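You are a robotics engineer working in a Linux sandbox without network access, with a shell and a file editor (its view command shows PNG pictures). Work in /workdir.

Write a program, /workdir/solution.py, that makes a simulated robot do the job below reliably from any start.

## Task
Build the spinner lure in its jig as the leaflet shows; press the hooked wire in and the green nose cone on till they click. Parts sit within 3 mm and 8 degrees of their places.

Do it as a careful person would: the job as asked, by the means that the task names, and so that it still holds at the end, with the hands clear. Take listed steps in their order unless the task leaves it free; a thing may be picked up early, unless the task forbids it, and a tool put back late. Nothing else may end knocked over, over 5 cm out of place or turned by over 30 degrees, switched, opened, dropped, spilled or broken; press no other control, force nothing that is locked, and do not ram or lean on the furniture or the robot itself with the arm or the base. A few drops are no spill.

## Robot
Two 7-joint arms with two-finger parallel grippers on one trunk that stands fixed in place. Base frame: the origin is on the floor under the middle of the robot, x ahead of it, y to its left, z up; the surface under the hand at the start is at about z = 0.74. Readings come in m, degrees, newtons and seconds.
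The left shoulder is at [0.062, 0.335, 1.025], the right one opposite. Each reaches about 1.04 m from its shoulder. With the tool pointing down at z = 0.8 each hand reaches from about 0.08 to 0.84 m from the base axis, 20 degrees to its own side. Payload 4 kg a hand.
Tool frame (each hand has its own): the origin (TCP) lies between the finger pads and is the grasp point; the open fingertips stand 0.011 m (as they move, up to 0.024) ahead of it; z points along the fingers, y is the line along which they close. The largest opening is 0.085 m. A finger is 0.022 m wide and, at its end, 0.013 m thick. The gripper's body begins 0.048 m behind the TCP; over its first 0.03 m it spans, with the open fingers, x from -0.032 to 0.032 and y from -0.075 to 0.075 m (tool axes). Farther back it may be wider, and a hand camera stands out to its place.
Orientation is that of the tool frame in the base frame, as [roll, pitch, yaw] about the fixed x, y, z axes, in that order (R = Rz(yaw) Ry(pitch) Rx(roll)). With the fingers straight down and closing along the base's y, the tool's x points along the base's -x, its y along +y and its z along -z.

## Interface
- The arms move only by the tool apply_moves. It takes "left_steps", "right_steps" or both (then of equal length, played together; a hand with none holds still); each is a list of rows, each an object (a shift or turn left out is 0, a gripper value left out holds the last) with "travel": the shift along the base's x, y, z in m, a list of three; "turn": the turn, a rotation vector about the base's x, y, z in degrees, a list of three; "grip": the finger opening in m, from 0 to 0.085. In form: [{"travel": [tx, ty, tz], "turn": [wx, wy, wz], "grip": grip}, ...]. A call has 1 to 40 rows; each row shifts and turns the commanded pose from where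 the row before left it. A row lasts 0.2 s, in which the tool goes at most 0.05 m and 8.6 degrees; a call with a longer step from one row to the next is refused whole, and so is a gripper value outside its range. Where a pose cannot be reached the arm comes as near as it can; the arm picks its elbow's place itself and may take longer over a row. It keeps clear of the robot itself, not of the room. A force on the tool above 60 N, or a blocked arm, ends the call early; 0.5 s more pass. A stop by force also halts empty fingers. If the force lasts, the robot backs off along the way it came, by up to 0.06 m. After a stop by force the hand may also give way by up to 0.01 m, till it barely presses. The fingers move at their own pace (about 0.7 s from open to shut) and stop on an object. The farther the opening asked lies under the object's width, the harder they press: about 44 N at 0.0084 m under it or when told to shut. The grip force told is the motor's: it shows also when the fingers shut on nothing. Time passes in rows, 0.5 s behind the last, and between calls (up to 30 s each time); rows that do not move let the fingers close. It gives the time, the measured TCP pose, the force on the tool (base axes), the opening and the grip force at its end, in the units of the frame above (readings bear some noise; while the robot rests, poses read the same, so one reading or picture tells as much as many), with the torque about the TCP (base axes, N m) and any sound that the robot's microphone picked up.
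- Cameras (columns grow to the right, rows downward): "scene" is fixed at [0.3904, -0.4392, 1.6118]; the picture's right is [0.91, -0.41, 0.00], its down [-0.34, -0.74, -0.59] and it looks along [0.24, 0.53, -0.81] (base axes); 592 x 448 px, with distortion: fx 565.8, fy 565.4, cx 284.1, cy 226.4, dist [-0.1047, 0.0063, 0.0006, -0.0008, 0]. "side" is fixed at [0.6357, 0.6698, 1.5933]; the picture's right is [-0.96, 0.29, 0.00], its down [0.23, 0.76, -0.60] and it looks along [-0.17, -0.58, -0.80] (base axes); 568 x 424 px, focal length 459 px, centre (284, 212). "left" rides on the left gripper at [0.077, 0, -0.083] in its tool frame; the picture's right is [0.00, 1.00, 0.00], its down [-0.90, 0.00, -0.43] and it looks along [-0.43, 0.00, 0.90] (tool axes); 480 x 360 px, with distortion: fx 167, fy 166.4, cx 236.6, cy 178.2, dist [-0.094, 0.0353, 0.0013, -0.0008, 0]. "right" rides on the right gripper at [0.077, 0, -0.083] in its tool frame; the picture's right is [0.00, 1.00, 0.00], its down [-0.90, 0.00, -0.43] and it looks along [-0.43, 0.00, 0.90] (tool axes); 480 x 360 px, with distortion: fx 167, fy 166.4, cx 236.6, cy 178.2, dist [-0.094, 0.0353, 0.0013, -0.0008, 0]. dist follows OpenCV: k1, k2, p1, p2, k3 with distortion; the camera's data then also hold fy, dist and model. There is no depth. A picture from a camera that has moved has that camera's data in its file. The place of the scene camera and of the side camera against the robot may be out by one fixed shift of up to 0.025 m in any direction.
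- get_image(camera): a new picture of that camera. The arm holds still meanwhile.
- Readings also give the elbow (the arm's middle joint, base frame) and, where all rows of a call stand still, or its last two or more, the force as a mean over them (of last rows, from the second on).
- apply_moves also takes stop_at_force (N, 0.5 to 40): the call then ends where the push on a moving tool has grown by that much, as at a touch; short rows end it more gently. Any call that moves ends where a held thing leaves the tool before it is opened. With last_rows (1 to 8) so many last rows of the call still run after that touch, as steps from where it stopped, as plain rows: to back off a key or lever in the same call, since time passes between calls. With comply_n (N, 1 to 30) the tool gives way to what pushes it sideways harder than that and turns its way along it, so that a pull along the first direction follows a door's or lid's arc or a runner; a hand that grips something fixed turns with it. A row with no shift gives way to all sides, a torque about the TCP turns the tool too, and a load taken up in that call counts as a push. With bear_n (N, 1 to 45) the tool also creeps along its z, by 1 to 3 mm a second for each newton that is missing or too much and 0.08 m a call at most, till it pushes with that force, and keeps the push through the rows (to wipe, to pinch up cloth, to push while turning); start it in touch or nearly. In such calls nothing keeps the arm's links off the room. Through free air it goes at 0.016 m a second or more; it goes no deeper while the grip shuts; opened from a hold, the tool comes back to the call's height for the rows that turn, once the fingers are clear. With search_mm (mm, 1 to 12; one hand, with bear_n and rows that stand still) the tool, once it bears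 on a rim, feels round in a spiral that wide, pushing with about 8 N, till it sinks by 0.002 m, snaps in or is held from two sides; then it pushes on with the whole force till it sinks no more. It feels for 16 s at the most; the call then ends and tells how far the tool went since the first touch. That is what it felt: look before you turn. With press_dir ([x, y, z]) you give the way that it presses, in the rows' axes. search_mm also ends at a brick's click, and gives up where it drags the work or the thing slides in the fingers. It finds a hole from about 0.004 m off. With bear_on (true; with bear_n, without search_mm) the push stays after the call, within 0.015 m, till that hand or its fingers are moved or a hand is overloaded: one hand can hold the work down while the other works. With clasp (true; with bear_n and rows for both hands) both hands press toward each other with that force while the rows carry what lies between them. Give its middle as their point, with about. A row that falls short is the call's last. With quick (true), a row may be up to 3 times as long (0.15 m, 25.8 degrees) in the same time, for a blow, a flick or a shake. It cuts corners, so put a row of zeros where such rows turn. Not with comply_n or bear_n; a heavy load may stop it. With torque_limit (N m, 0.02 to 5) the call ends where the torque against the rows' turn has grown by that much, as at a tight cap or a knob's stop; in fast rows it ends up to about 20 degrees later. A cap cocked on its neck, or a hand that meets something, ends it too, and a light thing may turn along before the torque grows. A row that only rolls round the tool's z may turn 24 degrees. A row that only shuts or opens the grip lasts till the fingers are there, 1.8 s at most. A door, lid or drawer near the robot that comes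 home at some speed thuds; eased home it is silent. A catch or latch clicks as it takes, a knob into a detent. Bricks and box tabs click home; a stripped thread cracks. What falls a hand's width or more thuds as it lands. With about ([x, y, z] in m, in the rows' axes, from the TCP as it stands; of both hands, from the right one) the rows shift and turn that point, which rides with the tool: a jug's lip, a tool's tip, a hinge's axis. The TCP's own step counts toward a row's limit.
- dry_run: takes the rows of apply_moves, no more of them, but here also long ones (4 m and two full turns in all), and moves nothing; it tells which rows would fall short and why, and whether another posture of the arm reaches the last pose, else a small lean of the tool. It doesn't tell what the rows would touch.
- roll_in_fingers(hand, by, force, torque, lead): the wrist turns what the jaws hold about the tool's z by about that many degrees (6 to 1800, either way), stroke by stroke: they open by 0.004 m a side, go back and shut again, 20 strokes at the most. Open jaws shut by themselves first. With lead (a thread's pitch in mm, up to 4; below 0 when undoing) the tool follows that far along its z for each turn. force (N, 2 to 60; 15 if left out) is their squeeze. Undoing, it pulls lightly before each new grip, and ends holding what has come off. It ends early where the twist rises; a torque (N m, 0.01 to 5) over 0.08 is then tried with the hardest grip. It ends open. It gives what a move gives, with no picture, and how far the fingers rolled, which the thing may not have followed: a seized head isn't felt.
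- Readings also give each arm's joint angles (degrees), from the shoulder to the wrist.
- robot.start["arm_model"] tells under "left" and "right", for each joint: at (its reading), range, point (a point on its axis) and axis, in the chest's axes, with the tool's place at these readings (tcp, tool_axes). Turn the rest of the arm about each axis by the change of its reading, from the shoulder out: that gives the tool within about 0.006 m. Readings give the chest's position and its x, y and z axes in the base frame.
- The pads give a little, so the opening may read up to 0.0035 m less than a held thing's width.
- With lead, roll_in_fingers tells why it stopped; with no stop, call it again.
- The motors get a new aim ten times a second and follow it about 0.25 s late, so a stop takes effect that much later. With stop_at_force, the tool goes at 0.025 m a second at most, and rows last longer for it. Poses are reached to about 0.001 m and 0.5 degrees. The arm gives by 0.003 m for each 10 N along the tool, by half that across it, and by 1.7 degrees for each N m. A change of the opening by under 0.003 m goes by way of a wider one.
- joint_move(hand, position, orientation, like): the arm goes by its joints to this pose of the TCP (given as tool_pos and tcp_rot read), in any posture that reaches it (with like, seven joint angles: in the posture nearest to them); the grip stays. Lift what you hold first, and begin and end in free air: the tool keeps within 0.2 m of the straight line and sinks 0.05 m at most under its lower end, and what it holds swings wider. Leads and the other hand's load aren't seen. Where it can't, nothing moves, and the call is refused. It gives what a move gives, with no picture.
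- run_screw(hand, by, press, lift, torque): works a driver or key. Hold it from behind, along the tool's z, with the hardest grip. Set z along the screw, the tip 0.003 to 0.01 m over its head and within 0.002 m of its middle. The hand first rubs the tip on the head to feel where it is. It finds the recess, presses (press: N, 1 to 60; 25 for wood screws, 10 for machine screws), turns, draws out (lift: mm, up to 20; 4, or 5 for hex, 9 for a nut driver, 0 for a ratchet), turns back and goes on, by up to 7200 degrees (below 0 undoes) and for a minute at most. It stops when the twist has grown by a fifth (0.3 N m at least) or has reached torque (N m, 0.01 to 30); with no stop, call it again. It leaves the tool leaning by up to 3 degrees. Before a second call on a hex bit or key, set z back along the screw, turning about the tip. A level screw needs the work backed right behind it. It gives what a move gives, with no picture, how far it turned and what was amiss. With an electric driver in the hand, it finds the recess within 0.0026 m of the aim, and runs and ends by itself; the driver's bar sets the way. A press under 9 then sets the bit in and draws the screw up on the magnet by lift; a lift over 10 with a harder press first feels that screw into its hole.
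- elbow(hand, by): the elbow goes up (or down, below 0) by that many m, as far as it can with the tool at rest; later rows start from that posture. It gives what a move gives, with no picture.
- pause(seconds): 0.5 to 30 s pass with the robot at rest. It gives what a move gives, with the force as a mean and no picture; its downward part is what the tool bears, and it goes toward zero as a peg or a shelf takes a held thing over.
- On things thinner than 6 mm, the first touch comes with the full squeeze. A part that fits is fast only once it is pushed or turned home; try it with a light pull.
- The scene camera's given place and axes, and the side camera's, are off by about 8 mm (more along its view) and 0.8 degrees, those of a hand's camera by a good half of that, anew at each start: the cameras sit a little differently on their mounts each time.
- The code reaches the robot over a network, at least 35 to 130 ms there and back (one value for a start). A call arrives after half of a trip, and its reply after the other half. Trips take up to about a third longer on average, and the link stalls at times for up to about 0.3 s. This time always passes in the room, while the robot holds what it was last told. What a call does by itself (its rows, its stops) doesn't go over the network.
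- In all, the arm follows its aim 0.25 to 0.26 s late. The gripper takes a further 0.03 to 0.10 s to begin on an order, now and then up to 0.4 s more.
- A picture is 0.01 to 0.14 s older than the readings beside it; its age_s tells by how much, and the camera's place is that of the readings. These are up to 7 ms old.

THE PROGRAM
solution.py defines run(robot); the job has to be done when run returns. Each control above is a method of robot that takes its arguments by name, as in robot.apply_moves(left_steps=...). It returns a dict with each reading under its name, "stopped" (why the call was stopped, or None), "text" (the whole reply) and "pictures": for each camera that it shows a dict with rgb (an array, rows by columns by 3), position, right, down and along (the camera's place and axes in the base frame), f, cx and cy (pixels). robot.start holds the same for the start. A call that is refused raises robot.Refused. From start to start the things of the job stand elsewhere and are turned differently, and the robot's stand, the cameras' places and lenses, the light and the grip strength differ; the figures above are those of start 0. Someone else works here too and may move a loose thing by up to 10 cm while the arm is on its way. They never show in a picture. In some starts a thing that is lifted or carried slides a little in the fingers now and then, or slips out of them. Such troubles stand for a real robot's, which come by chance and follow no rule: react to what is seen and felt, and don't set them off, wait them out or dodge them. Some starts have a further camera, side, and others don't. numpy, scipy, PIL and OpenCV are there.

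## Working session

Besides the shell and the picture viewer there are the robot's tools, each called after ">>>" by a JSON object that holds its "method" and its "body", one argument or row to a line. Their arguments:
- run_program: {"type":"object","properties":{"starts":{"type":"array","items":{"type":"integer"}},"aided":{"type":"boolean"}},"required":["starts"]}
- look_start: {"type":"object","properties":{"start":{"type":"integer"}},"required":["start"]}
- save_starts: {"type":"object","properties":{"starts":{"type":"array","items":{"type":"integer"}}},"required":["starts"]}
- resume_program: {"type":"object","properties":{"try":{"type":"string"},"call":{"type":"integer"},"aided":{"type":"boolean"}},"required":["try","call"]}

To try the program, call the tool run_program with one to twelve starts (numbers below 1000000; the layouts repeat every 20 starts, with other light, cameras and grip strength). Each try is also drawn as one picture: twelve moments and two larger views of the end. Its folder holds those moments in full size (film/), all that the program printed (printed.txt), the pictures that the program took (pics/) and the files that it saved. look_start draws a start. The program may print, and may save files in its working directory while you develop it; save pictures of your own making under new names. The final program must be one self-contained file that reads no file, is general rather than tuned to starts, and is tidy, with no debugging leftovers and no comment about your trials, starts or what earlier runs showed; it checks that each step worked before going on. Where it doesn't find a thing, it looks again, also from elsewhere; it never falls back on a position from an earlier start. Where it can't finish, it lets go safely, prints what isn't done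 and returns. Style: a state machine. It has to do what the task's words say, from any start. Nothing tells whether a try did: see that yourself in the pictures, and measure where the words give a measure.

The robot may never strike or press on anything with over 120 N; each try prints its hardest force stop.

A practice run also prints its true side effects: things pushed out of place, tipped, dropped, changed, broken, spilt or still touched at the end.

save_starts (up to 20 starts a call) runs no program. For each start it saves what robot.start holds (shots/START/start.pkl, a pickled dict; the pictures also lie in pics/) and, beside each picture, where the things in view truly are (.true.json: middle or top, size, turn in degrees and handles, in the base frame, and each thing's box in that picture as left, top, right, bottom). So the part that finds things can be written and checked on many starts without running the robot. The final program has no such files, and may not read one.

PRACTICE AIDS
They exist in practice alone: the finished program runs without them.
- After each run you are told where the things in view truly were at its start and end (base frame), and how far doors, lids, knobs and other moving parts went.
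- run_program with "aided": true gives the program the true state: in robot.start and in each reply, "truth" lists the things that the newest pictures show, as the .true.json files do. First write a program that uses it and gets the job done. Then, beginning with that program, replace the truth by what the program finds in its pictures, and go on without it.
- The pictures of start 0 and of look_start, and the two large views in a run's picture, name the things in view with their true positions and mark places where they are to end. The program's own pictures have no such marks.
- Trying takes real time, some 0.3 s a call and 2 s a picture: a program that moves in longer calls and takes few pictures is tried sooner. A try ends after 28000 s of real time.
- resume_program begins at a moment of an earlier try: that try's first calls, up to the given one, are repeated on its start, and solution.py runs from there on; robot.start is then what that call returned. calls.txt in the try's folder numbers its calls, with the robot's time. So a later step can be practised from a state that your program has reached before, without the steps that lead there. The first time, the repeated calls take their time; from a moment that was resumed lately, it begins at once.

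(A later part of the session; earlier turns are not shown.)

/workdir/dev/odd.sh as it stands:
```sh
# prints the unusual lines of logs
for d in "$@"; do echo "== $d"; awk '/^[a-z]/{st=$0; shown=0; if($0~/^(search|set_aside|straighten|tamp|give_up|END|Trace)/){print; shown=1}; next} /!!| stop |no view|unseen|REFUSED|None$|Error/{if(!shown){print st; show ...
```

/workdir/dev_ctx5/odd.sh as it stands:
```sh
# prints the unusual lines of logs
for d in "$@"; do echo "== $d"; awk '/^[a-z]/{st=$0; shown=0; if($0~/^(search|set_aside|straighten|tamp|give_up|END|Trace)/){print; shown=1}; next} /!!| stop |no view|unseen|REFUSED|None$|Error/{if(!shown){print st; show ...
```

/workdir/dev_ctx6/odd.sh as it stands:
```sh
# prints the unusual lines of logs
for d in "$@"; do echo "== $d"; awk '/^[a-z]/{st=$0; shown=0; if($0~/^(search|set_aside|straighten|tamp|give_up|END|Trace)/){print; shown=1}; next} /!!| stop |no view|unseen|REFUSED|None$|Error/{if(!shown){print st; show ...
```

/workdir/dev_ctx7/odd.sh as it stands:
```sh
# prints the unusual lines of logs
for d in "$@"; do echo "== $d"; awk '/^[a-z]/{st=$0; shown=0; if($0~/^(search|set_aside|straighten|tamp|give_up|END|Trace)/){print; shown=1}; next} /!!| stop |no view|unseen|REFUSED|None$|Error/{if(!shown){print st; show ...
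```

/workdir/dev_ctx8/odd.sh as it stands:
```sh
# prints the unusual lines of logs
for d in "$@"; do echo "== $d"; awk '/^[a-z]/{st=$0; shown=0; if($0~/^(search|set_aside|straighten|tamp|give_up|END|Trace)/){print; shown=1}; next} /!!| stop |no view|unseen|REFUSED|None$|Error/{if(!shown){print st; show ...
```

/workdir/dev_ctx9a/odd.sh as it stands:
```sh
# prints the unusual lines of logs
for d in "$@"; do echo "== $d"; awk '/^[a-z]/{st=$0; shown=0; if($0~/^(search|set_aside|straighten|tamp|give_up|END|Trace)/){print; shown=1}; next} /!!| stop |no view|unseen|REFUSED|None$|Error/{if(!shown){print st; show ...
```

>>> {"method": "run_program", "body": {
  "starts": [152,153,154,155,156,159,160,161,162,163,164,178],
  "aided": true
}}

```text
start 152: the program ran to its end; ended at 647 s after 398 calls; force stops 0; side effects: none; picture: runs/036_start152/film.png
truly, at the start (base frame, m): lure skirt middle [0.392, 0.151, 0.762], turned 139.0 degrees; brass lure body middle [0.502, -0.063, 0.754], turned -162.0 degrees; red bead middle [0.424, -0.057, 0.756], turned 144.0 degrees; lure propeller middle [0.435, 0.273, 0.747], turned 164.0 degrees; yellow bead middle [0.506, 0.236, 0.746], turned 113.0 degrees; hooked wire middle [0.277, 0.207, 0.75], turned -100.0 degrees; nose cone middle [0.5, 0.028, 0.754], turned -94.0 degrees; lure jig middle [0.36, -0.265, 0.766], turned -90.0 degrees; lure leaflet middle [0.705, -0.032, 0.873], turned -76.0 degrees; lure parts board middle [0.356, 0.07, 0.761], turned -92.0 degrees; red beaded hook middle [0.459, -0.562, 0.756], turned -76.0 degrees
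truly, at the end (base frame, m): lure skirt middle [0.36, -0.252, 0.837], turned 153.0 degrees; brass lure body middle [0.36, -0.252, 0.864], turned -137.0 degrees; red bead middle [0.36, -0.252, 0.885], turned 174.0 degrees; lure propeller middle [0.36, -0.252, 0.9], turned -88.0 degrees; yellow bead middle [0.36, -0.252, 0.913], turned 110.0 degrees; hooked wire middle [0.36, -0.263, 0.843], turned -89.0 degrees; nose cone middle [0.36, -0.252, 0.935], turned -88.0 degrees; blue beaded hook middle [0.363, -0.576, 0.756], turned -96.0 degrees; red beaded hook middle [0.459, -0.562, 0.756], turned -76.0 degrees; yellow beaded hook middle [0.277, -0.558, 0.756], turned -82.0 degrees; blue rig braid middle [0.371, -0.678, 0.75]; rig parts board middle [0.37, -0.675, 0.747], turned -90.0 degrees; red rig braid middle [0.458, -0.669, 0.75]; yellow rig braid middle [0.291, -0.663, 0.75]; yellow lead weight middle [0.296, -0.747, 0.757], turned -104.0 degrees; lure jig middle [0.36, -0.265, 0.766], turned -90.0 degrees
The hooked wire is in place.
The orange skirt is in place.
The brass body is in place.
The red bead is in place.
The propeller is in place.
The yellow bead is in place.
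The nose cone is in place.
The lure is built.

start 153: the program ran to its end; ended at 703 s after 407 calls; force stops 0; side effects: none; picture: runs/036_start153/film.png
truly, at the start (base frame, m): lure skirt middle [0.389, 0.264, 0.762], turned -14.0 degrees; brass lure body middle [0.464, 0.176, 0.763], turned 57.0 degrees; red bead middle [0.444, 0.256, 0.756], turned 89.0 degrees; lure propeller middle [0.362, 0.161, 0.756], turned 161.0 degrees; yellow bead middle [0.225, 0.196, 0.746], turned -150.0 degrees; hooked wire middle [0.537, 0.058, 0.743], turned 0.0 degrees; nose cone middle [0.458, 0.386, 0.754], turned 16.0 degrees; lure jig middle [0.36, -0.165, 0.766], turned -90.0 degrees; lure parts board middle [0.37, 0.195, 0.761], turned -90.0 degrees; lure leaflet middle [0.729, -0.065, 0.873], turned -84.0 degrees
truly, at the end (base frame, m): lure skirt middle [0.361, -0.151, 0.837], turned 35.0 degrees; brass lure body middle [0.361, -0.151, 0.864], turned 76.0 degrees; red bead middle [0.361, -0.151, 0.885], turned -106.0 degrees; lure propeller middle [0.361, -0.151, 0.9], turned -90.0 degrees; yellow bead middle [0.361, -0.151, 0.913], turned -43.0 degrees; hooked wire middle [0.36, -0.162, 0.843], turned -90.0 degrees; nose cone middle [0.36, -0.151, 0.935], turned 90.0 degrees; blue beaded hook middle [0.362, -0.476, 0.756], turned -96.0 degrees; red beaded hook middle [0.459, -0.462, 0.756], turned -76.0 degrees; yellow beaded hook middle [0.277, -0.458, 0.756], turned -82.0 degrees; blue rig braid middle [0.37, -0.578, 0.75]; rig parts board middle [0.37, -0.575, 0.747], turned -90.0 degrees; red rig braid middle [0.458, -0.569, 0.75]; yellow rig braid middle [0.29, -0.563, 0.75]; yellow lead weight middle [0.296, -0.647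, 0.757], turned -104.0 degrees; lure jig middle [0.36, -0.164, 0.766], turned -90.0 degrees
The hooked wire is in place.
The orange skirt is in place.
The brass body is in place.
The red bead is in place.
The propeller is in place.
The yellow bead is in place.
The nose cone is in place.
The lure is built.

start 154: the program ran to its end; ended at 722 s after 433 calls; force stops 0; side effects: none; picture: runs/036_start154/film.png
truly, at the start (base frame, m): lure skirt middle [0.267, 0.228, 0.753], turned -77.0 degrees; brass lure body middle [0.373, 0.29, 0.754], turned -34.0 degrees; red bead middle [0.608, 0.212, 0.747], turned 85.0 degrees; lure propeller middle [0.383, -0.073, 0.749], turned 73.0 degrees; yellow bead middle [0.496, -0.083, 0.746], turned 18.0 degrees; hooked wire middle [0.282, 0.083, 0.747], turned 99.0 degrees; nose cone middle [0.497, 0.253, 0.763], turned -157.0 degrees; lure leaflet middle [0.684, -0.051, 0.873], turned -90.0 degrees; lure jig middle [0.41, -0.265, 0.766], turned -90.0 degrees; lure parts board middle [0.42, 0.095, 0.761], turned -90.0 degrees
truly, at the end (base frame, m): lure skirt middle [0.41, -0.251, 0.837], turned 13.0 degrees; brass lure body middle [0.41, -0.252, 0.864], turned -5.0 degrees; red bead middle [0.411, -0.252, 0.885], turned 71.0 degrees; lure propeller middle [0.411, -0.252, 0.9], turned 89.0 degrees; yellow bead middle [0.411, -0.252, 0.913], turned 33.0 degrees; hooked wire middle [0.41, -0.263, 0.843], turned -90.0 degrees; nose cone middle [0.41, -0.252, 0.935], turned -90.0 degrees; blue beaded hook middle [0.413, -0.576, 0.756], turned -96.0 degrees; yellow beaded hook middle [0.327, -0.558, 0.756], turned -82.0 degrees; red beaded hook middle [0.509, -0.562, 0.756], turned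 -76.0 degrees; yellow rig braid middle [0.341, -0.663, 0.75]; blue rig braid middle [0.421, -0.678, 0.75]; rig parts board middle [0.42, -0.675, 0.747], turned -90.0 degrees; yellow lead weight middle [0.346, -0.747, 0.757], turned -104.0 degrees; lure jig middle [0.41, -0.265, 0.766], turned -90.0 degrees; lure parts board middle [0.42, 0.095, 0.761], turned -90.0 degrees
The hooked wire is in place.
The orange skirt is in place.
The brass body is in place.
The red bead is in place.
The propeller is in place.
The yellow bead is in place.
The nose cone is in place.
The lure is built.

start 155: the program ran to its end; ended at 841 s after 488 calls; force stops 0; side effects: none; picture: runs/036_start155/film.png
truly, at the start (base frame, m): lure skirt middle [0.504, -0.063, 0.753], turned 113.0 degrees; brass lure body middle [0.415, 0.037, 0.763], turned -32.0 degrees; red bead middle [0.276, 0.08, 0.756], turned -148.0 degrees; lure propeller middle [0.477, 0.123, 0.747], turned 55.0 degrees; yellow bead middle [0.23, 0.24, 0.755], turned -81.0 degrees; hooked wire middle [0.432, 0.279, 0.747], turned -38.0 degrees; nose cone middle [0.487, 0.045, 0.754], turned 42.0 degrees; lure leaflet middle [0.648, -0.096, 0.873], turned -88.0 degrees; lure jig middle [0.36, -0.265, 0.766], turned -90.0 degrees; lure parts board middle [0.33, 0.105, 0.761], turned -90.0 degrees; red beaded hook middle [0.459, -0.562, 0.756], turned -76.0 degrees
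truly, at the end (base frame, m): lure skirt middle [0.361, -0.252, 0.837], turned 48.0 degrees; brass lure body middle [0.361, -0.252, 0.864], turned -5.0 degrees; red bead middle [0.361, -0.252, 0.885], turned -43.0 degrees; lure propeller middle [0.361, -0.252, 0.9], turned 94.0 degrees; yellow bead middle [0.361, -0.252, 0.913], turned 24.0 degrees; hooked wire middle [0.361, -0.263, 0.843], turned -90.0 degrees; nose cone middle [0.361, -0.251, 0.935], turned -88.0 degrees; blue beaded hook middle [0.363, -0.576, 0.756], turned -96.0 degrees; red beaded hook middle [0.459, -0.562, 0.756], turned -76.0 degrees; yellow beaded hook middle [0.277, -0.558, 0.756], turned -82.0 degrees; blue rig braid middle [0.371, -0.678, 0.75]; rig parts board middle [0.37, -0.675, 0.747], turned -90.0 degrees; red rig braid middle [0.458, -0.669, 0.75]; yellow rig braid middle [0.291, -0.663, 0.75]; yellow lead weight middle [0.296, -0.747, 0.757], turned -104.0 degrees; lure jig middle [0.361, -0.265, 0.766], turned -90.0 degrees
The hooked wire is in place.
The orange skirt is in place.
Setback: the left arm was stopped: stopped (left hand): the held thing left the tool; the commanded pose is now the measured one.
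The brass body is in place.
Setback: the left arm was stopped: stopped (left hand): the held thing left the tool; the commanded pose is now the measured one.
The red bead is in place.
The propeller is in place.
The yellow bead is in place.
The nose cone is in place.
The lure is built.

start 156: the program ran to its end; ended at 901 s after 503 calls; force stops 0; side effects: none; picture: runs/036_start156/film.png
truly, at the start (base frame, m): lure skirt middle [0.226, 0.252, 0.753], turned -114.0 degrees; brass lure body middle [0.51, 0.001, 0.754], turned 39.0 degrees; red bead middle [0.274, 0.326, 0.747], turned 94.0 degrees; lure propeller middle [0.52, 0.059, 0.747], turned 76.0 degrees; yellow bead middle [0.349, 0.033, 0.755], turned -65.0 degrees; hooked wire middle [0.252, 0.052, 0.75], turned 105.0 degrees; nose cone middle [0.383, 0.008, 0.763], turned -135.0 degrees; lure jig middle [0.36, -0.215, 0.766], turned -90.0 degrees; red beaded hook middle [0.459, -0.512, 0.756], turned -76.0 degrees; blue beaded hook middle [0.362, -0.526, 0.756], turned -96.0 degrees; red rig braid middle [0.458, -0.619, 0.75]; yellow beaded hook middle [0.277, -0.508, 0.756], turned -82.0 degrees; rig parts board middle [0.37, -0.625, 0.747], turned -90.0 degrees; blue rig braid middle [0.37, -0.628, 0.75]; yellow rig braid middle [0.29, -0.613, 0.75]; lure parts board middle [0.37, 0.145, 0.761], turned -90.0 degrees
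truly, at the end (base frame, m): lure skirt middle [0.361, -0.201, 0.837], turned -12.0 degrees; brass lure body middle [0.361, -0.201, 0.864], turned 74.0 degrees; red bead middle [0.361, -0.201, 0.885], turned -133.0 degrees; lure propeller middle [0.361, -0.201, 0.9], turned 91.0 degrees; yellow bead middle [0.361, -0.202, 0.913], turned -18.0 degrees; hooked wire middle [0.361, -0.212, 0.843], turned -90.0 degrees; nose cone middle [0.361, -0.201, 0.935], turned -85.0 degrees; blue beaded hook middle [0.362, -0.526, 0.756], turned -96.0 degrees; red beaded hook middle [0.459, -0.512, 0.756], turned -76.0 degrees; yellow beaded hook middle [0.277, -0.508, 0.756], turned -82.0 degrees; blue rig braid middle [0.37, -0.628, 0.75]; rig parts board middle [0.37, -0.625, 0.747], turned -90.0 degrees; red rig braid middle [0.458, -0.619, 0.75]; yellow rig braid middle [0.29, -0.613, 0.75]; yellow lead weight middle [0.296, -0.697, 0.757], turned -104.0 degrees; lure jig middle [0.361, -0.214, 0.766], turned -89.0 degrees
Setback: the hooked wire has left the left hand.
Setback: the left arm's move was refused: it found no way there; nothing moved.
The hooked wire is in place.
The orange skirt is in place.
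The brass body is in place.
The red bead is in place.
The propeller is in place.
The yellow bead is in place.
The nose cone is in place.
The lure is built.

start 159: the program ran to its end; ended at 658 s after 391 calls; force stops 0; side effects: none; picture: runs/036_start159/film.png
truly, at the start (base frame, m): lure skirt middle [0.404, -0.03, 0.753], turned 84.0 degrees; brass lure body middle [0.489, 0.201, 0.763], turned 36.0 degrees; red bead middle [0.554, 0.159, 0.747], turned 45.0 degrees; lure propeller middle [0.624, 0.205, 0.747], turned -1.0 degrees; yellow bead middle [0.425, 0.021, 0.755], turned -152.0 degrees; hooked wire middle [0.315, 0.063, 0.749], turned 164.0 degrees; nose cone middle [0.256, 0.078, 0.754], turned 146.0 degrees; lure jig middle [0.41, -0.215, 0.766], turned -90.0 degrees; lure parts board middle [0.42, 0.145, 0.761], turned -90.0 degrees; lure leaflet middle [0.765, -0.04, 0.873], turned -95.0 degrees; red beaded hook middle [0.509, -0.512, 0.756], turned -76.0 degrees
truly, at the end (base frame, m): lure skirt middle [0.411, -0.201, 0.837], turned 100.0 degrees; brass lure body middle [0.411, -0.201, 0.864], turned 39.0 degrees; red bead middle [0.411, -0.201, 0.885], turned -76.0 degrees; lure propeller middle [0.411, -0.201, 0.9], turned -87.0 degrees; yellow bead middle [0.411, -0.201, 0.913], turned -119.0 degrees; hooked wire middle [0.411, -0.212, 0.843], turned -89.0 degrees; nose cone middle [0.41, -0.201, 0.935], turned -89.0 degrees; blue beaded hook middle [0.412, -0.526, 0.756], turned -96.0 degrees; yellow beaded hook middle [0.327, -0.508, 0.756], turned -82.0 degrees; red beaded hook middle [0.509, -0.512, 0.756], turned -76.0 degrees; yellow rig braid middle [0.34, -0.613, 0.75]; blue rig braid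 middle [0.42, -0.628, 0.75]; rig parts board middle [0.42, -0.625, 0.747], turned -90.0 degrees; red rig braid middle [0.508, -0.619, 0.75]; yellow lead weight middle [0.346, -0.697, 0.757], turned -104.0 degrees; lure jig middle [0.411, -0.214, 0.766], turned -89.0 degrees
The hooked wire is in place.
The orange skirt is in place.
The brass body is in place.
The red bead is in place.
The propeller is in place.
The yellow bead is in place.
The nose cone is in place.
The lure is built.

start 160: the program ran to its end; ended at 715 s after 422 calls; force stops 0; side effects: none; picture: runs/036_start160/film.png
truly, at the start (base frame, m): lure skirt middle [0.514, 0.304, 0.762], turned -109.0 degrees; brass lure body middle [0.547, 0.376, 0.763], turned 143.0 degrees; red bead middle [0.463, 0.43, 0.747], turned 51.0 degrees; lure propeller middle [0.577, 0.426, 0.747], turned -157.0 degrees; yellow bead middle [0.542, 0.058, 0.746], turned -83.0 degrees; hooked wire middle [0.404, 0.323, 0.75], turned 66.0 degrees; nose cone middle [0.669, 0.253, 0.754], turned -156.0 degrees; lure jig middle [0.51, -0.115, 0.766], turned -90.0 degrees; lure parts board middle [0.52, 0.245, 0.761], turned -90.0 degrees
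truly, at the end (base frame, m): lure skirt middle [0.51, -0.102, 0.837], turned -108.0 degrees; brass lure body middle [0.51, -0.102, 0.864], turned 73.0 degrees; red bead middle [0.51, -0.102, 0.885], turned 55.0 degrees; lure propeller middle [0.511, -0.102, 0.9], turned 89.0 degrees; yellow bead middle [0.51, -0.102, 0.913], turned -73.0 degrees; hooked wire middle [0.51, -0.113, 0.843], turned -90.0 degrees; nose cone middle [0.51, -0.102, 0.935], turned 92.0 degrees; yellow beaded hook middle [0.427, -0.408, 0.756], turned -82.0 degrees; blue beaded hook middle [0.512, -0.426, 0.756], turned -96.0 degrees; yellow rig braid middle [0.44, -0.513, 0.75]; blue rig braid middle [0.52, -0.528, 0.75]; rig parts board middle [0.52, -0.525, 0.747], turned -90.0 degrees; red beaded hook middle [0.609, -0.412, 0.756], turned -76.0 degrees; yellow lead weight middle [0.446, -0.597, 0.757], turned -104.0 degrees; red rig braid middle [0.608, -0.519, 0.75]; lure jig middle [0.51, -0.115, 0.766], turned -90.0 degrees
The hooked wire is in place.
The orange skirt is in place.
The brass body is in place.
The red bead is in place.
The propeller is in place.
The yellow bead is in place.
The nose cone is in place.
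The lure is built.

start 161: the program ran to its end; ended at 975 s after 543 calls; force stops 0; side effects: none; picture: runs/036_start161/film.png
truly, at the start (base frame, m): lure skirt middle [0.314, 0.326, 0.762], turned -31.0 degrees; brass lure body middle [0.373, 0.26, 0.763], turned 177.0 degrees; red bead middle [0.5, 0.006, 0.747], turned 163.0 degrees; lure propeller middle [0.362, 0.011, 0.747], turned -167.0 degrees; yellow bead middle [0.49, 0.275, 0.746], turned 77.0 degrees; hooked wire middle [0.592, 0.219, 0.743], turned -100.0 degrees; nose cone middle [0.3, 0.251, 0.763], turned 173.0 degrees; lure jig middle [0.36, -0.165, 0.766], turned -90.0 degrees; lure parts board middle [0.332, 0.212, 0.761], turned -83.0 degrees; lure leaflet middle [0.709, -0.085, 0.873], turned -93.0 degrees
truly, at the end (base frame, m): lure skirt middle [0.36, -0.151, 0.837], turned 45.0 degrees; brass lure body middle [0.361, -0.152, 0.864], turned -76.0 degrees; red bead middle [0.361, -0.152, 0.885], turned 178.0 degrees; lure propeller middle [0.361, -0.152, 0.9], turned -87.0 degrees; yellow bead middle [0.36, -0.151, 0.913], turned 81.0 degrees; hooked wire middle [0.361, -0.162, 0.843], turned -90.0 degrees; nose cone middle [0.36, -0.151, 0.935], turned -88.0 degrees; blue beaded hook middle [0.362, -0.476, 0.756], turned -96.0 degrees; red beaded hook middle [0.459, -0.462, 0.756], turned -76.0 degrees; yellow beaded hook middle [0.277, -0.458, 0.756], turned -82.0 degrees; blue rig braid middle [0.371, -0.578, 0.75]; rig parts board middle [0.37, -0.575, 0.747], turned -90.0 degrees; red rig braid middle [0.458, -0.569, 0.75]; yellow rig braid middle [0.291, -0.563, 0.75]; yellow lead weight middle [0.296, -0.647, 0.757], turned -104.0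 degrees; lure jig middle [0.361, -0.164, 0.766], turned -90.0 degrees
The hooked wire is in place.
The orange skirt is in place.
Setback: the brass body has left the left hand.
The brass body is in place.
The red bead is in place.
The propeller is in place.
The yellow bead is in place.
Setback: the nose cone has left the left hand.
The nose cone is in place.
The lure is built.

start 162: the program ran to its end; ended at 699 s after 439 calls; force stops 0; side effects: none; picture: runs/036_start162/film.png
truly, at the start (base frame, m): lure skirt middle [0.405, 0.281, 0.753], turned -21.0 degrees; brass lure body middle [0.463, 0.193, 0.763], turned 112.0 degrees; red bead middle [0.523, 0.246, 0.747], turned -123.0 degrees; lure propeller middle [0.482, 0.122, 0.756], turned 89.0 degrees; yellow bead middle [0.586, -0.055, 0.746], turned 74.0 degrees; hooked wire middle [0.385, 0.015, 0.752], turned -145.0 degrees; nose cone middle [0.271, 0.119, 0.763], turned -86.0 degrees; lure parts board middle [0.374, 0.059, 0.761], turned -90.0 degrees; lure leaflet middle [0.715, -0.009, 0.873], turned -88.0 degrees; lure jig middle [0.41, -0.265, 0.766], turned -90.0 degrees
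truly, at the end (base frame, m): lure skirt middle [0.41, -0.252, 0.837], turned 15.0 degrees; brass lure body middle [0.411, -0.252, 0.864], turned 167.0 degrees; red bead middle [0.41, -0.252, 0.885], turned -123.0 degrees; lure propeller middle [0.411, -0.252, 0.9], turned 91.0 degrees; yellow bead middle [0.41, -0.252, 0.913], turned -1.0 degrees; hooked wire middle [0.41, -0.263, 0.843], turned -90.0 degrees; nose cone middle [0.41, -0.252, 0.935], turned 88.0 degrees; blue beaded hook middle [0.413, -0.576, 0.756], turned -96.0 degrees; yellow beaded hook middle [0.327, -0.558, 0.756], turned -82.0 degrees; red beaded hook middle [0.509, -0.562, 0.756], turned -76.0 degrees; yellow rig braid middle [0.341, -0.663, 0.75]; blue rig braid middle [0.421, -0.678, 0.75]; rig parts board middle [0.42, -0.675, 0.747], turned -90.0 degrees; yellow lead weight middle [0.346, -0.747, 0.757], turned -104.0 degrees; lure jig middle [0.41, -0.265, 0.766], turned -90.0 degrees; lure parts board middle [0.374, 0.059, 0.761], turned -90.0 degrees
The hooked wire is in place.
The orange skirt is in place.
The brass body is in place.
The red bead is in place.
The propeller is in place.
The yellow bead is in place.
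The nose cone is in place.
The lure is built.

start 163: the program ran to its end; ended at 621 s after 404 calls; force stops 0; side effects: none; picture: runs/036_start163/film.png
truly, at the start (base frame, m): lure skirt middle [0.538, -0.02, 0.762], turned 43.0 degrees; brass lure body middle [0.378, 0.131, 0.754], turned -48.0 degrees; red bead middle [0.72, 0.135, 0.747], turned 40.0 degrees; lure propeller middle [0.432, 0.183, 0.756], turned -138.0 degrees; yellow bead middle [0.366, 0.083, 0.746], turned -94.0 degrees; hooked wire middle [0.601, -0.049, 0.749], turned 178.0 degrees; nose cone middle [0.36, 0.047, 0.754], turned -117.0 degrees; lure jig middle [0.51, -0.265, 0.766], turned -90.0 degrees; lure parts board middle [0.529, 0.093, 0.761], turned -88.0 degrees; lure leaflet middle [0.825, -0.134, 0.873], turned -89.0 degrees
truly, at the end (base frame, m): lure skirt middle [0.51, -0.252, 0.837], turned 57.0 degrees; brass lure body middle [0.511, -0.252, 0.864], turned 42.0 degrees; red bead middle [0.511, -0.252, 0.885], turned 24.0 degrees; lure propeller middle [0.511, -0.252, 0.9], turned -90.0 degrees; yellow bead middle [0.511, -0.252, 0.913], turned -47.0 degrees; hooked wire middle [0.51, -0.263, 0.843], turned -90.0 degrees; nose cone middle [0.51, -0.252, 0.935], turned -90.0 degrees; yellow beaded hook middle [0.427, -0.558, 0.756], turned -82.0 degrees; blue beaded hook middle [0.512, -0.576, 0.756], turned -96.0 degrees; yellow rig braid middle [0.44, -0.663, 0.75]; rig parts board middle [0.52, -0.675, 0.747], turned -90.0 degrees; red beaded hook middle [0.609, -0.562, 0.756], turned -76.0 degrees; yellow lead weight middle [0.446, -0.747, 0.757], turned -104.0 degrees; red rig braid middle [0.608, -0.669, 0.75]; lure jig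 middle [0.51, -0.265, 0.766], turned -90.0 degrees; lure parts board middle [0.528, 0.093, 0.761], turned -88.0 degrees
The hooked wire is in place.
The orange skirt is in place.
The brass body is in place.
The red bead is in place.
The propeller is in place.
The yellow bead is in place.
The nose cone is in place.
The lure is built.

start 164: the program ran to its end; ended at 790 s after 466 calls; force stops 0; side effects: none; picture: runs/036_start164/film.png
truly, at the start (base frame, m): lure skirt middle [0.568, 0.236, 0.753], turned -2.0 degrees; brass lure body middle [0.364, 0.116, 0.763], turned -128.0 degrees; red bead middle [0.426, 0.162, 0.756], turned 111.0 degrees; lure propeller middle [0.27, 0.312, 0.747], turned 83.0 degrees; yellow bead middle [0.492, 0.082, 0.755], turned -22.0 degrees; hooked wire middle [0.52, 0.322, 0.751], turned -116.0 degrees; nose cone middle [0.62, 0.093, 0.754], turned 43.0 degrees; lure parts board middle [0.42, 0.195, 0.761], turned -90.0 degrees; lure jig middle [0.41, -0.165, 0.766], turned -90.0 degrees; lure leaflet middle [0.798, 0.029, 0.873], turned -87.0 degrees
truly, at the end (base frame, m): lure skirt middle [0.41, -0.151, 0.837], turned -1.0 degrees; brass lure body middle [0.41, -0.151, 0.864], turned -79.0 degrees; red bead middle [0.41, -0.151, 0.885], turned 129.0 degrees; lure propeller middle [0.41, -0.152, 0.9], turned 89.0 degrees; yellow bead middle [0.41, -0.151, 0.913], turned -17.0 degrees; hooked wire middle [0.41, -0.162, 0.843], turned -88.0 degrees; nose cone middle [0.41, -0.151, 0.935], turned -89.0 degrees; blue beaded hook middle [0.412, -0.476, 0.756], turned -96.0 degrees; yellow beaded hook middle [0.327, -0.458, 0.756], turned -82.0 degrees; red beaded hook middle [0.509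, -0.462, 0.756], turned -76.0 degrees; yellow rig braid middle [0.34, -0.563, 0.75]; blue rig braid middle [0.42, -0.578, 0.75]; rig parts board middle [0.42, -0.575, 0.747], turned -90.0 degrees; red rig braid middle [0.508, -0.569, 0.75]; yellow lead weight middle [0.346, -0.647, 0.757], turned -104.0 degrees; lure jig middle [0.41, -0.165, 0.766], turned -90.0 degrees
The hooked wire is in place.
The orange skirt is in place.
The brass body is in place.
Setback: the red bead no longer lies where it was seen.
The red bead is in place.
The propeller is in place.
The yellow bead is in place.
The nose cone is in place.
The lure is built.

start 178: the program ran to its end; ended at 794 s after 478 calls; force stops 0; side effects: none; picture: runs/036_start178/film.png
truly, at the start (base frame, m): lure skirt middle [0.449, -0.081, 0.762], turned 48.0 degrees; brass lure body middle [0.553, -0.156, 0.754], turned 135.0 degrees; red bead middle [0.588, -0.104, 0.749], turned 80.0 degrees; lure propeller middle [0.562, 0.196, 0.756], turned 152.0 degrees; yellow bead middle [0.498, 0.006, 0.755], turned -82.0 degrees; hooked wire middle [0.647, 0.158, 0.743], turned 164.0 degrees; nose cone middle [0.499, 0.09, 0.763], turned 146.0 degrees; lure parts board middle [0.459, 0.038, 0.761], turned -90.0 degrees; lure jig middle [0.51, -0.315, 0.766], turned -90.0 degrees; lure leaflet middle [0.782, -0.276, 0.873], turned -107.0 degrees
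truly, at the end (base frame, m): lure skirt middle [0.515, -0.299, 0.837], turned 75.0 degrees; brass lure body middle [0.515, -0.299, 0.864], turned 145.0 degrees; red bead middle [0.515, -0.299, 0.885], turned 161.0 degrees; lure propeller middle [0.516, -0.3, 0.9], turned 86.0 degrees; yellow bead middle [0.515, -0.3, 0.913], turned -50.0 degrees; hooked wire middle [0.515, -0.31, 0.843], turned -94.0 degrees; nose cone middle [0.515, -0.299, 0.935], turned 86.0 degrees; yellow beaded hook middle [0.427, -0.608, 0.756], turned -82.0 degrees; blue beaded hook middle [0.513, -0.625, 0.756], turned -96.0 degrees; yellow rig braid middle [0.441, -0.713, 0.75]; rig parts board middle [0.52, -0.725, 0.747], turned -90.0 degrees; red beaded hook middle [0.609, -0.612, 0.756], turned -76.0 degrees; yellow lead weight middle [0.446, -0.797, 0.757], turned -104.0 degrees; lure parts board middle [0.458, 0.037, 0.761], turned -90.0 degrees; red rig braid middle [0.608, -0.719, 0.75]; lure jig middle [0.514, -0.312, 0.766], turned -94.0 degrees
The hooked wire is in place.
The orange skirt is in place.
The brass body is in place.
The red bead is in place.
The propeller is in place.
The yellow bead is in place.
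Setback: the nose cone has left the left hand.
The nose cone is in place.
The lure is built.
```

```bash
cd /workdir/runs; W=140 sh ../dev/odd.sh 036_start*
```

```text
== 036_start152
pick:hooked wire c34 p14 t79
    l stop  short 1.5 F [0.3 1.2 0.7] load None 
set_aside:orange skirt c97 p23 t194
== 036_start153
calibrate_hands:hooked wire c7 p4 t18
    no view left [0.37  0.116 0.749] [-25 -37 -13]
search:yellow bead c286 p56 t495
thread:nose cone c362 p70 t635
    unseen nose cone
== 036_start154
hand_over:hooked wire c44 p15 t104
    REFUSED joint_move left it found no way there; nothing moved
check:brass body c187 p35 t348
    unseen brass body
  seated None None None
set_aside:propeller c267 p56 t467
== 036_start155
slide_down:orange skirt c130 p27 t265
    l stop  short 25.2 F [-2.2 -0.2 -0.3] load [ 360.5 -251.3  863.3] 
    l stop  short 23.9 F [-2.1  0.8 -0.8] load [ 360.5 -251.4  862.1] 
thread:brass body c159 p32 t314
  !! the left arm was stopped: stopped (left hand): the held thing left the tool; the commanded pose is now the measured one
search:brass body c167 p34 t334
check:brass body c219 p43 t420
    unseen brass body
  seated None None None
thread:red bead c248 p51 t464
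  !! the left arm was stopped: stopped (left hand): the held thing left the tool; the commanded pose is now the measured one
search:red bead c258 p53 t491
straighten:propeller c369 p74 t664
== 036_start156
pick:hooked wire c31 p14 t91
  !! the hooked wire has left the left hand
search:hooked wire c48 p17 t140
insert:hooked wire c90 p26 t234
    REFUSED joint_move left it found no way there; nothing moved
    REFUSED joint_move left it found no way there; nothing moved
    REFUSED joint_move left it found no way there; nothing moved
  !! the left arm's move was refused: it found no way there; nothing moved
search:hooked wire c117 p29 t303
check:brass body c289 p55 t594
    unseen brass body
  seated None None None
thread:red bead c321 p63 t648
    unseen red bead
== 036_start159
== 036_start160
slide_down:orange skirt c141 p27 t270
    l stop  short 14.6 F [-1.1  0.   0.6] load [ 510.1 -102.4  852.6] 
check:brass body c189 p35 t348
    unseen brass body
  seated None None None
set_aside:propeller c251 p50 t454
== 036_start161
calibrate_hands:hooked wire c6 p4 t18
    no view left [0.33  0.133 0.749] [-25 -37 -13]
slide_down:orange skirt c124 p26 t270
    l stop  short 30.0 F [0.2 0.  1. ] load [ 360.1 -152.3  868.2] 
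pick:brass body c139 p30 t293
  !! the brass body has left the left hand
search:brass body c158 p33 t324
locate:propeller c257 p52 t483
    no view left [0.332 0.132 0.749] [-25 -37 -13]
straighten:propeller c311 p66 t577
thread:nose cone c382 p79 t689
  !! the nose cone has left the left hand
check:nose cone c392 p79 t707
    unseen nose cone
  seated None None None
    unseen nose cone
  seated None None None
search:nose cone c407 p86 t730
set_aside:nose cone c429 p92 t779
    REFUSED joint_move left it found no way there; nothing moved
    REFUSED joint_move left it found no way there; nothing moved
    REFUSED joint_move left it found no way there; nothing moved
    l stop  short 4.1 F [0.1 0.6 0.2] load [284.7  89.2 764.7] 
    l stop  short 4.0 F [-0.3  0.6 -0.1] load [284.7  89.2 764.6] 
set_aside:nose cone c464 p96 t855
    REFUSED joint_move left it found no way there; nothing moved
    l stop  short 1.1 F [ 0.2 -0.1 -0.8] load [329.1 215.8 761.5] 
    l stop  short 1.1 F [0.7 0.1 0.1] load [329.1 215.7 761.5] 
== 036_start162
slide_down:orange skirt c136 p27 t240
    l stop  short 16.0 F [-0.1 -0.6 -0.9] load [ 410.6 -251.3  854.6] 
    l stop  short 14.0 F [-1.2  0.5  0.2] load [ 410.5 -251.5  852.6] 
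check:brass body c180 p35 t306
    unseen brass body
  seated None None None
pick:propeller c237 p50 t384
    l stop  short 1.6 F [-0.5 -0.6  0.6] load None 
straighten:propeller c280 p58 t442
search:yellow bead c295 p60 t462
== 036_start163
hand_over:hooked wire c49 p15 t99
    REFUSED joint_move left it found no way there; nothing moved
    REFUSED joint_move left it found no way there; nothing moved
    REFUSED joint_move left it found no way there; nothing moved
search:brass body c157 p31 t270
== 036_start164
thread:brass body c160 p32 t283
    unseen brass body
pick:red bead c193 p39 t333
    unseen red bead
  !! the red bead no longer lies where it was seen
search:red bead c204 p42 t353
search:yellow bead c318 p67 t546
    no view left [ 0.444 -0.3    0.74 ] [50 25 75]
  places(2) yell None
slide_down:yellow bead c397 p89 t688
    l stop  short 13.2 F [-0.9 -0.8  1.2] load [ 408.8 -151.1  928.4] 
    l stop  short 13.3 F [ 0.3 -0.7  0.2] load [ 408.8 -151.2  928.4] 
    l stop  short 13.0 F [-0.2  0.   0.9] load [ 408.8 -151.3  928.1] 
== 036_start178
hand_over:hooked wire c46 p15 t95
    REFUSED joint_move left it found no way there; nothing moved
    REFUSED joint_move left it found no way there; nothing moved
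set_aside:red bead c202 p40 t333
    l stop  short 1.5 F [ 0.5  0.1 -0.2] load [399.7 -71.6 758.3] 
search:yellow bead c335 p64 t568
pick:nose cone c389 p77 t655
  !! the nose cone has left the left hand
search:nose cone c408 p80 t697
thread:nose cone c429 p86 t738
    no view right [ 0.515 -0.299  0.93 ] [11. 23. 35.]
```

```bash
cd /workdir/runs; cut -c1-170 036_start178/log.txt | grep -n "TRUE\|jig(" ; cut -c1-170 036_start178/log.txt | head -70
```

```text
4:  jig(12) [ 0.7 -0.5 -0. ] 0.1
19:  jig(2) [ 0.5  0.3 -0. ] -0.0
22:  TRUE [0.51, -0.313, 0.843] -90.0 0 jig [0.51, -0.315] -90.0
36:  TRUE [0.51, -0.302, 0.837] 79.0 0 jig [0.51, -0.315] -90.0
50:  TRUE [0.51, -0.302, 0.864] 150.0 0 jig [0.51, -0.315] -90.0
75:  TRUE [0.515, -0.299, 0.886] 162.0 180 jig [0.514, -0.312] -94.0
91:  TRUE [0.516, -0.3, 0.9] 86.0 0 jig [0.514, -0.312] -94.0
109:  TRUE [0.515, -0.3, 0.913] -50.0 0 jig [0.514, -0.312] -94.0
141:  TRUE [0.515, -0.299, 0.935] 86.0 0 jig [0.514, -0.312] -94.0
find_workplace:hooked wire c0 p0 t0 cpu1
  board [-4.   1.6  0. ] 0.0 jig [ 3.5 -0.4  0. ] 0.2 leaflets [array([ 0.83, -0.29,  0.83]), array([ 0.92, -0.64,  0.83])]
calibrate_hands:hooked wire c6 p4 t7 cpu5
  jig(12) [ 0.7 -0.5 -0. ] 0.1
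  places(5) hook [-1.9  0.6 -0.1] dir -2.6 tilt 4.1 roll -5 | oran [-0.4 -0.  -0.2] tilt 0/0 | bras [-0.4  0.6  0.3] tilt 0/0 | red  [-0.1  0.2  0.6] tilt 42/136 | prop [
  board [-0.3 -0.   0. ] 0.4 holder [0.054 0.105 0.017] [7, 5]
locate:hooked wire c26 p12 t48 cpu15
  at [-0.5 -1.2 -0.8] dir -0.3 tilt 0.1 roll -12 pick
pick:hooked wire c33 p14 t72 cpu15
  grasp l cost 0.1 open 28/12 head -107 tilt 0 [ 5.   0.  19.7]
  gap 11.6 [-0.1  0.   0.3]
hand_over:hooked wire c46 p15 t95 cpu16
    REFUSED joint_move left it found no way there; nothing moved
    REFUSED joint_move left it found no way there; nothing moved
  load(3) [ 0.7 -1.8  1. ] dir 1.2 tilt 0.5 roll -10 moved [-2.9 -0.  -0.6] [-0. -0. -0.] gap 11.6
  gap 2.8 [0.3 0.1 0.4]
insert:hooked wire c72 p18 t136 cpu17
  load(3) [-0.2  0.  -0.7] dir 0.2 tilt 0.4 roll 0 moved [ 0.1 -0.2  2.6] [0. 0. 5.] gap 2.8
  jig(2) [ 0.5  0.3 -0. ] -0.0
    r  snap short 2.2 F [-0.9 -0.5  5.3] load [ 510.5 -302.4  816. ] 
  pressed True [ 510.3 -302.4  816. ] 24.7
  TRUE [0.51, -0.313, 0.843] -90.0 0 jig [0.51, -0.315] -90.0
next_thing:hooked wire c102 p21 t180 cpu18
locate:orange skirt c104 p21 t193 cpu18
  at [-0.5 -0.6  0. ] tilt 0/0 pick
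pick:orange skirt c111 p23 t203 cpu20
  grasp l cost 0.1 open 42/26 head -120 tilt 38 [-3.8 -0.  14.8]
  gap 25.0 [-0.3 -0.8  0. ]
thread:orange skirt c120 p24 t216 cpu20
  shaft 3 [ 0.3 -0.1 -0. ] dir 0.1 tilt 0.0 roll 0
  load(3) [ 0.8  0.7 -0.6] tilt 0/1 moved [-0.4 -0.5 -0.3] [-0.  0.  0.] gap 25.0
    felt [ 510.2 -301.6  866.7] [ 0.1  0.2 -0.1] ('', None)
slide_down:orange skirt c140 p27 t250 cpu21
check:orange skirt c144 p27 t256 cpu21
  seated [-0.6  0.3 -1.7] tilt 0/0 False [-0.5 -0.9 -1.7]
  TRUE [0.51, -0.302, 0.837] 79.0 0 jig [0.51, -0.315] -90.0
next_thing:orange skirt c146 p29 t256 cpu21
locate:brass body c147 p29 t259 cpu21
  at [-1.  -0.3  0. ] tilt 0/0 pick
pick:brass body c156 p31 t269 cpu22
  grasp l cost 0.0 open 35/19 head -105 tilt 38 [-2.6  0.  14.6]
  gap 18.9 [-0.5  0.1  0.1]
thread:brass body c168 p32 t284 cpu22
  shaft 3 [ 0.4  0.5 -0. ] dir -0.0 tilt 0.0 roll 0
  load(3) [ 0.5  0.4 -0. ] tilt 0/0 moved [-1.  -0.3 -0.8] [-0. -0.  0.] gap 18.9
    felt [ 510.  -301.6  866.8] [ 0.8  0.1 -0.7] ('', None)
slide_down:brass body c186 p35 t314 cpu22
check:brass body c189 p35 t317 cpu22
  seated [-0.5 -0.1  0.3] tilt 0/0 False [ 0.5 -0.9  0.3]
  TRUE [0.51, -0.302, 0.864] 150.0 0 jig [0.51, -0.315] -90.0
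next_thing:brass body c191 p37 t317 cpu22
locate:red bead c192 p37 t321 cpu23
  at [ 0.2 -0.5 -0.5] tilt 45/136 pick
pick:red bead c202 p40 t333 cpu23
set_aside:red bead c202 p40 t333 cpu23
  grasp l cost 0.0 open 34/18 head 1 tilt 45 [-6.1  0.  18.6]
  gap 17.2 [ 0.2 -0.1 -0.4]
    l stop  short 1.5 F [ 0.5  0.1 -0.2] load [399.7 -71.6 758.3] 
  laid [-1.3 -0.8  2.3] tilt 0/180 lean 0
locate:red bead c222 p41 t374 cpu28
  at [0.2 0.3 0.5] tilt 0/180 pick
pick:red bead c228 p43 t381 cpu28
  grasp l cost 0.0 open 34/18 head -135 tilt 38 [-7.1  0.  19.7]
  gap 17.8 [-0.7  0.4 -0.3]
thread:red bead c237 p44 t402 cpu29
  shaft 3 [ 0.2 -0.3 -0. ] dir 0.1 tilt 0.0 roll 0
  load(3) [ 0.5 -0.3 -0.7] tilt 0/179 moved [ 0.1 -0.4  0.3] [ 0.  0. -0.] gap 17.8
    felt [ 515.1 -300.   885.2] [1.6 0.5 0.1] ('stopped in row 1 (left hand): it sank and bears again, or is held from two sides; the commanded pose is now th', None)
  shaft 3 [ 0.6 -0.4 -0. ] dir 0.1 tilt 0.0 roll 0
  load(3) [ 0.1  0.7 -0.5] tilt 0/179 moved [-0.1  0.  -1. ] [ 0.  0. -0.] gap 17.1
```

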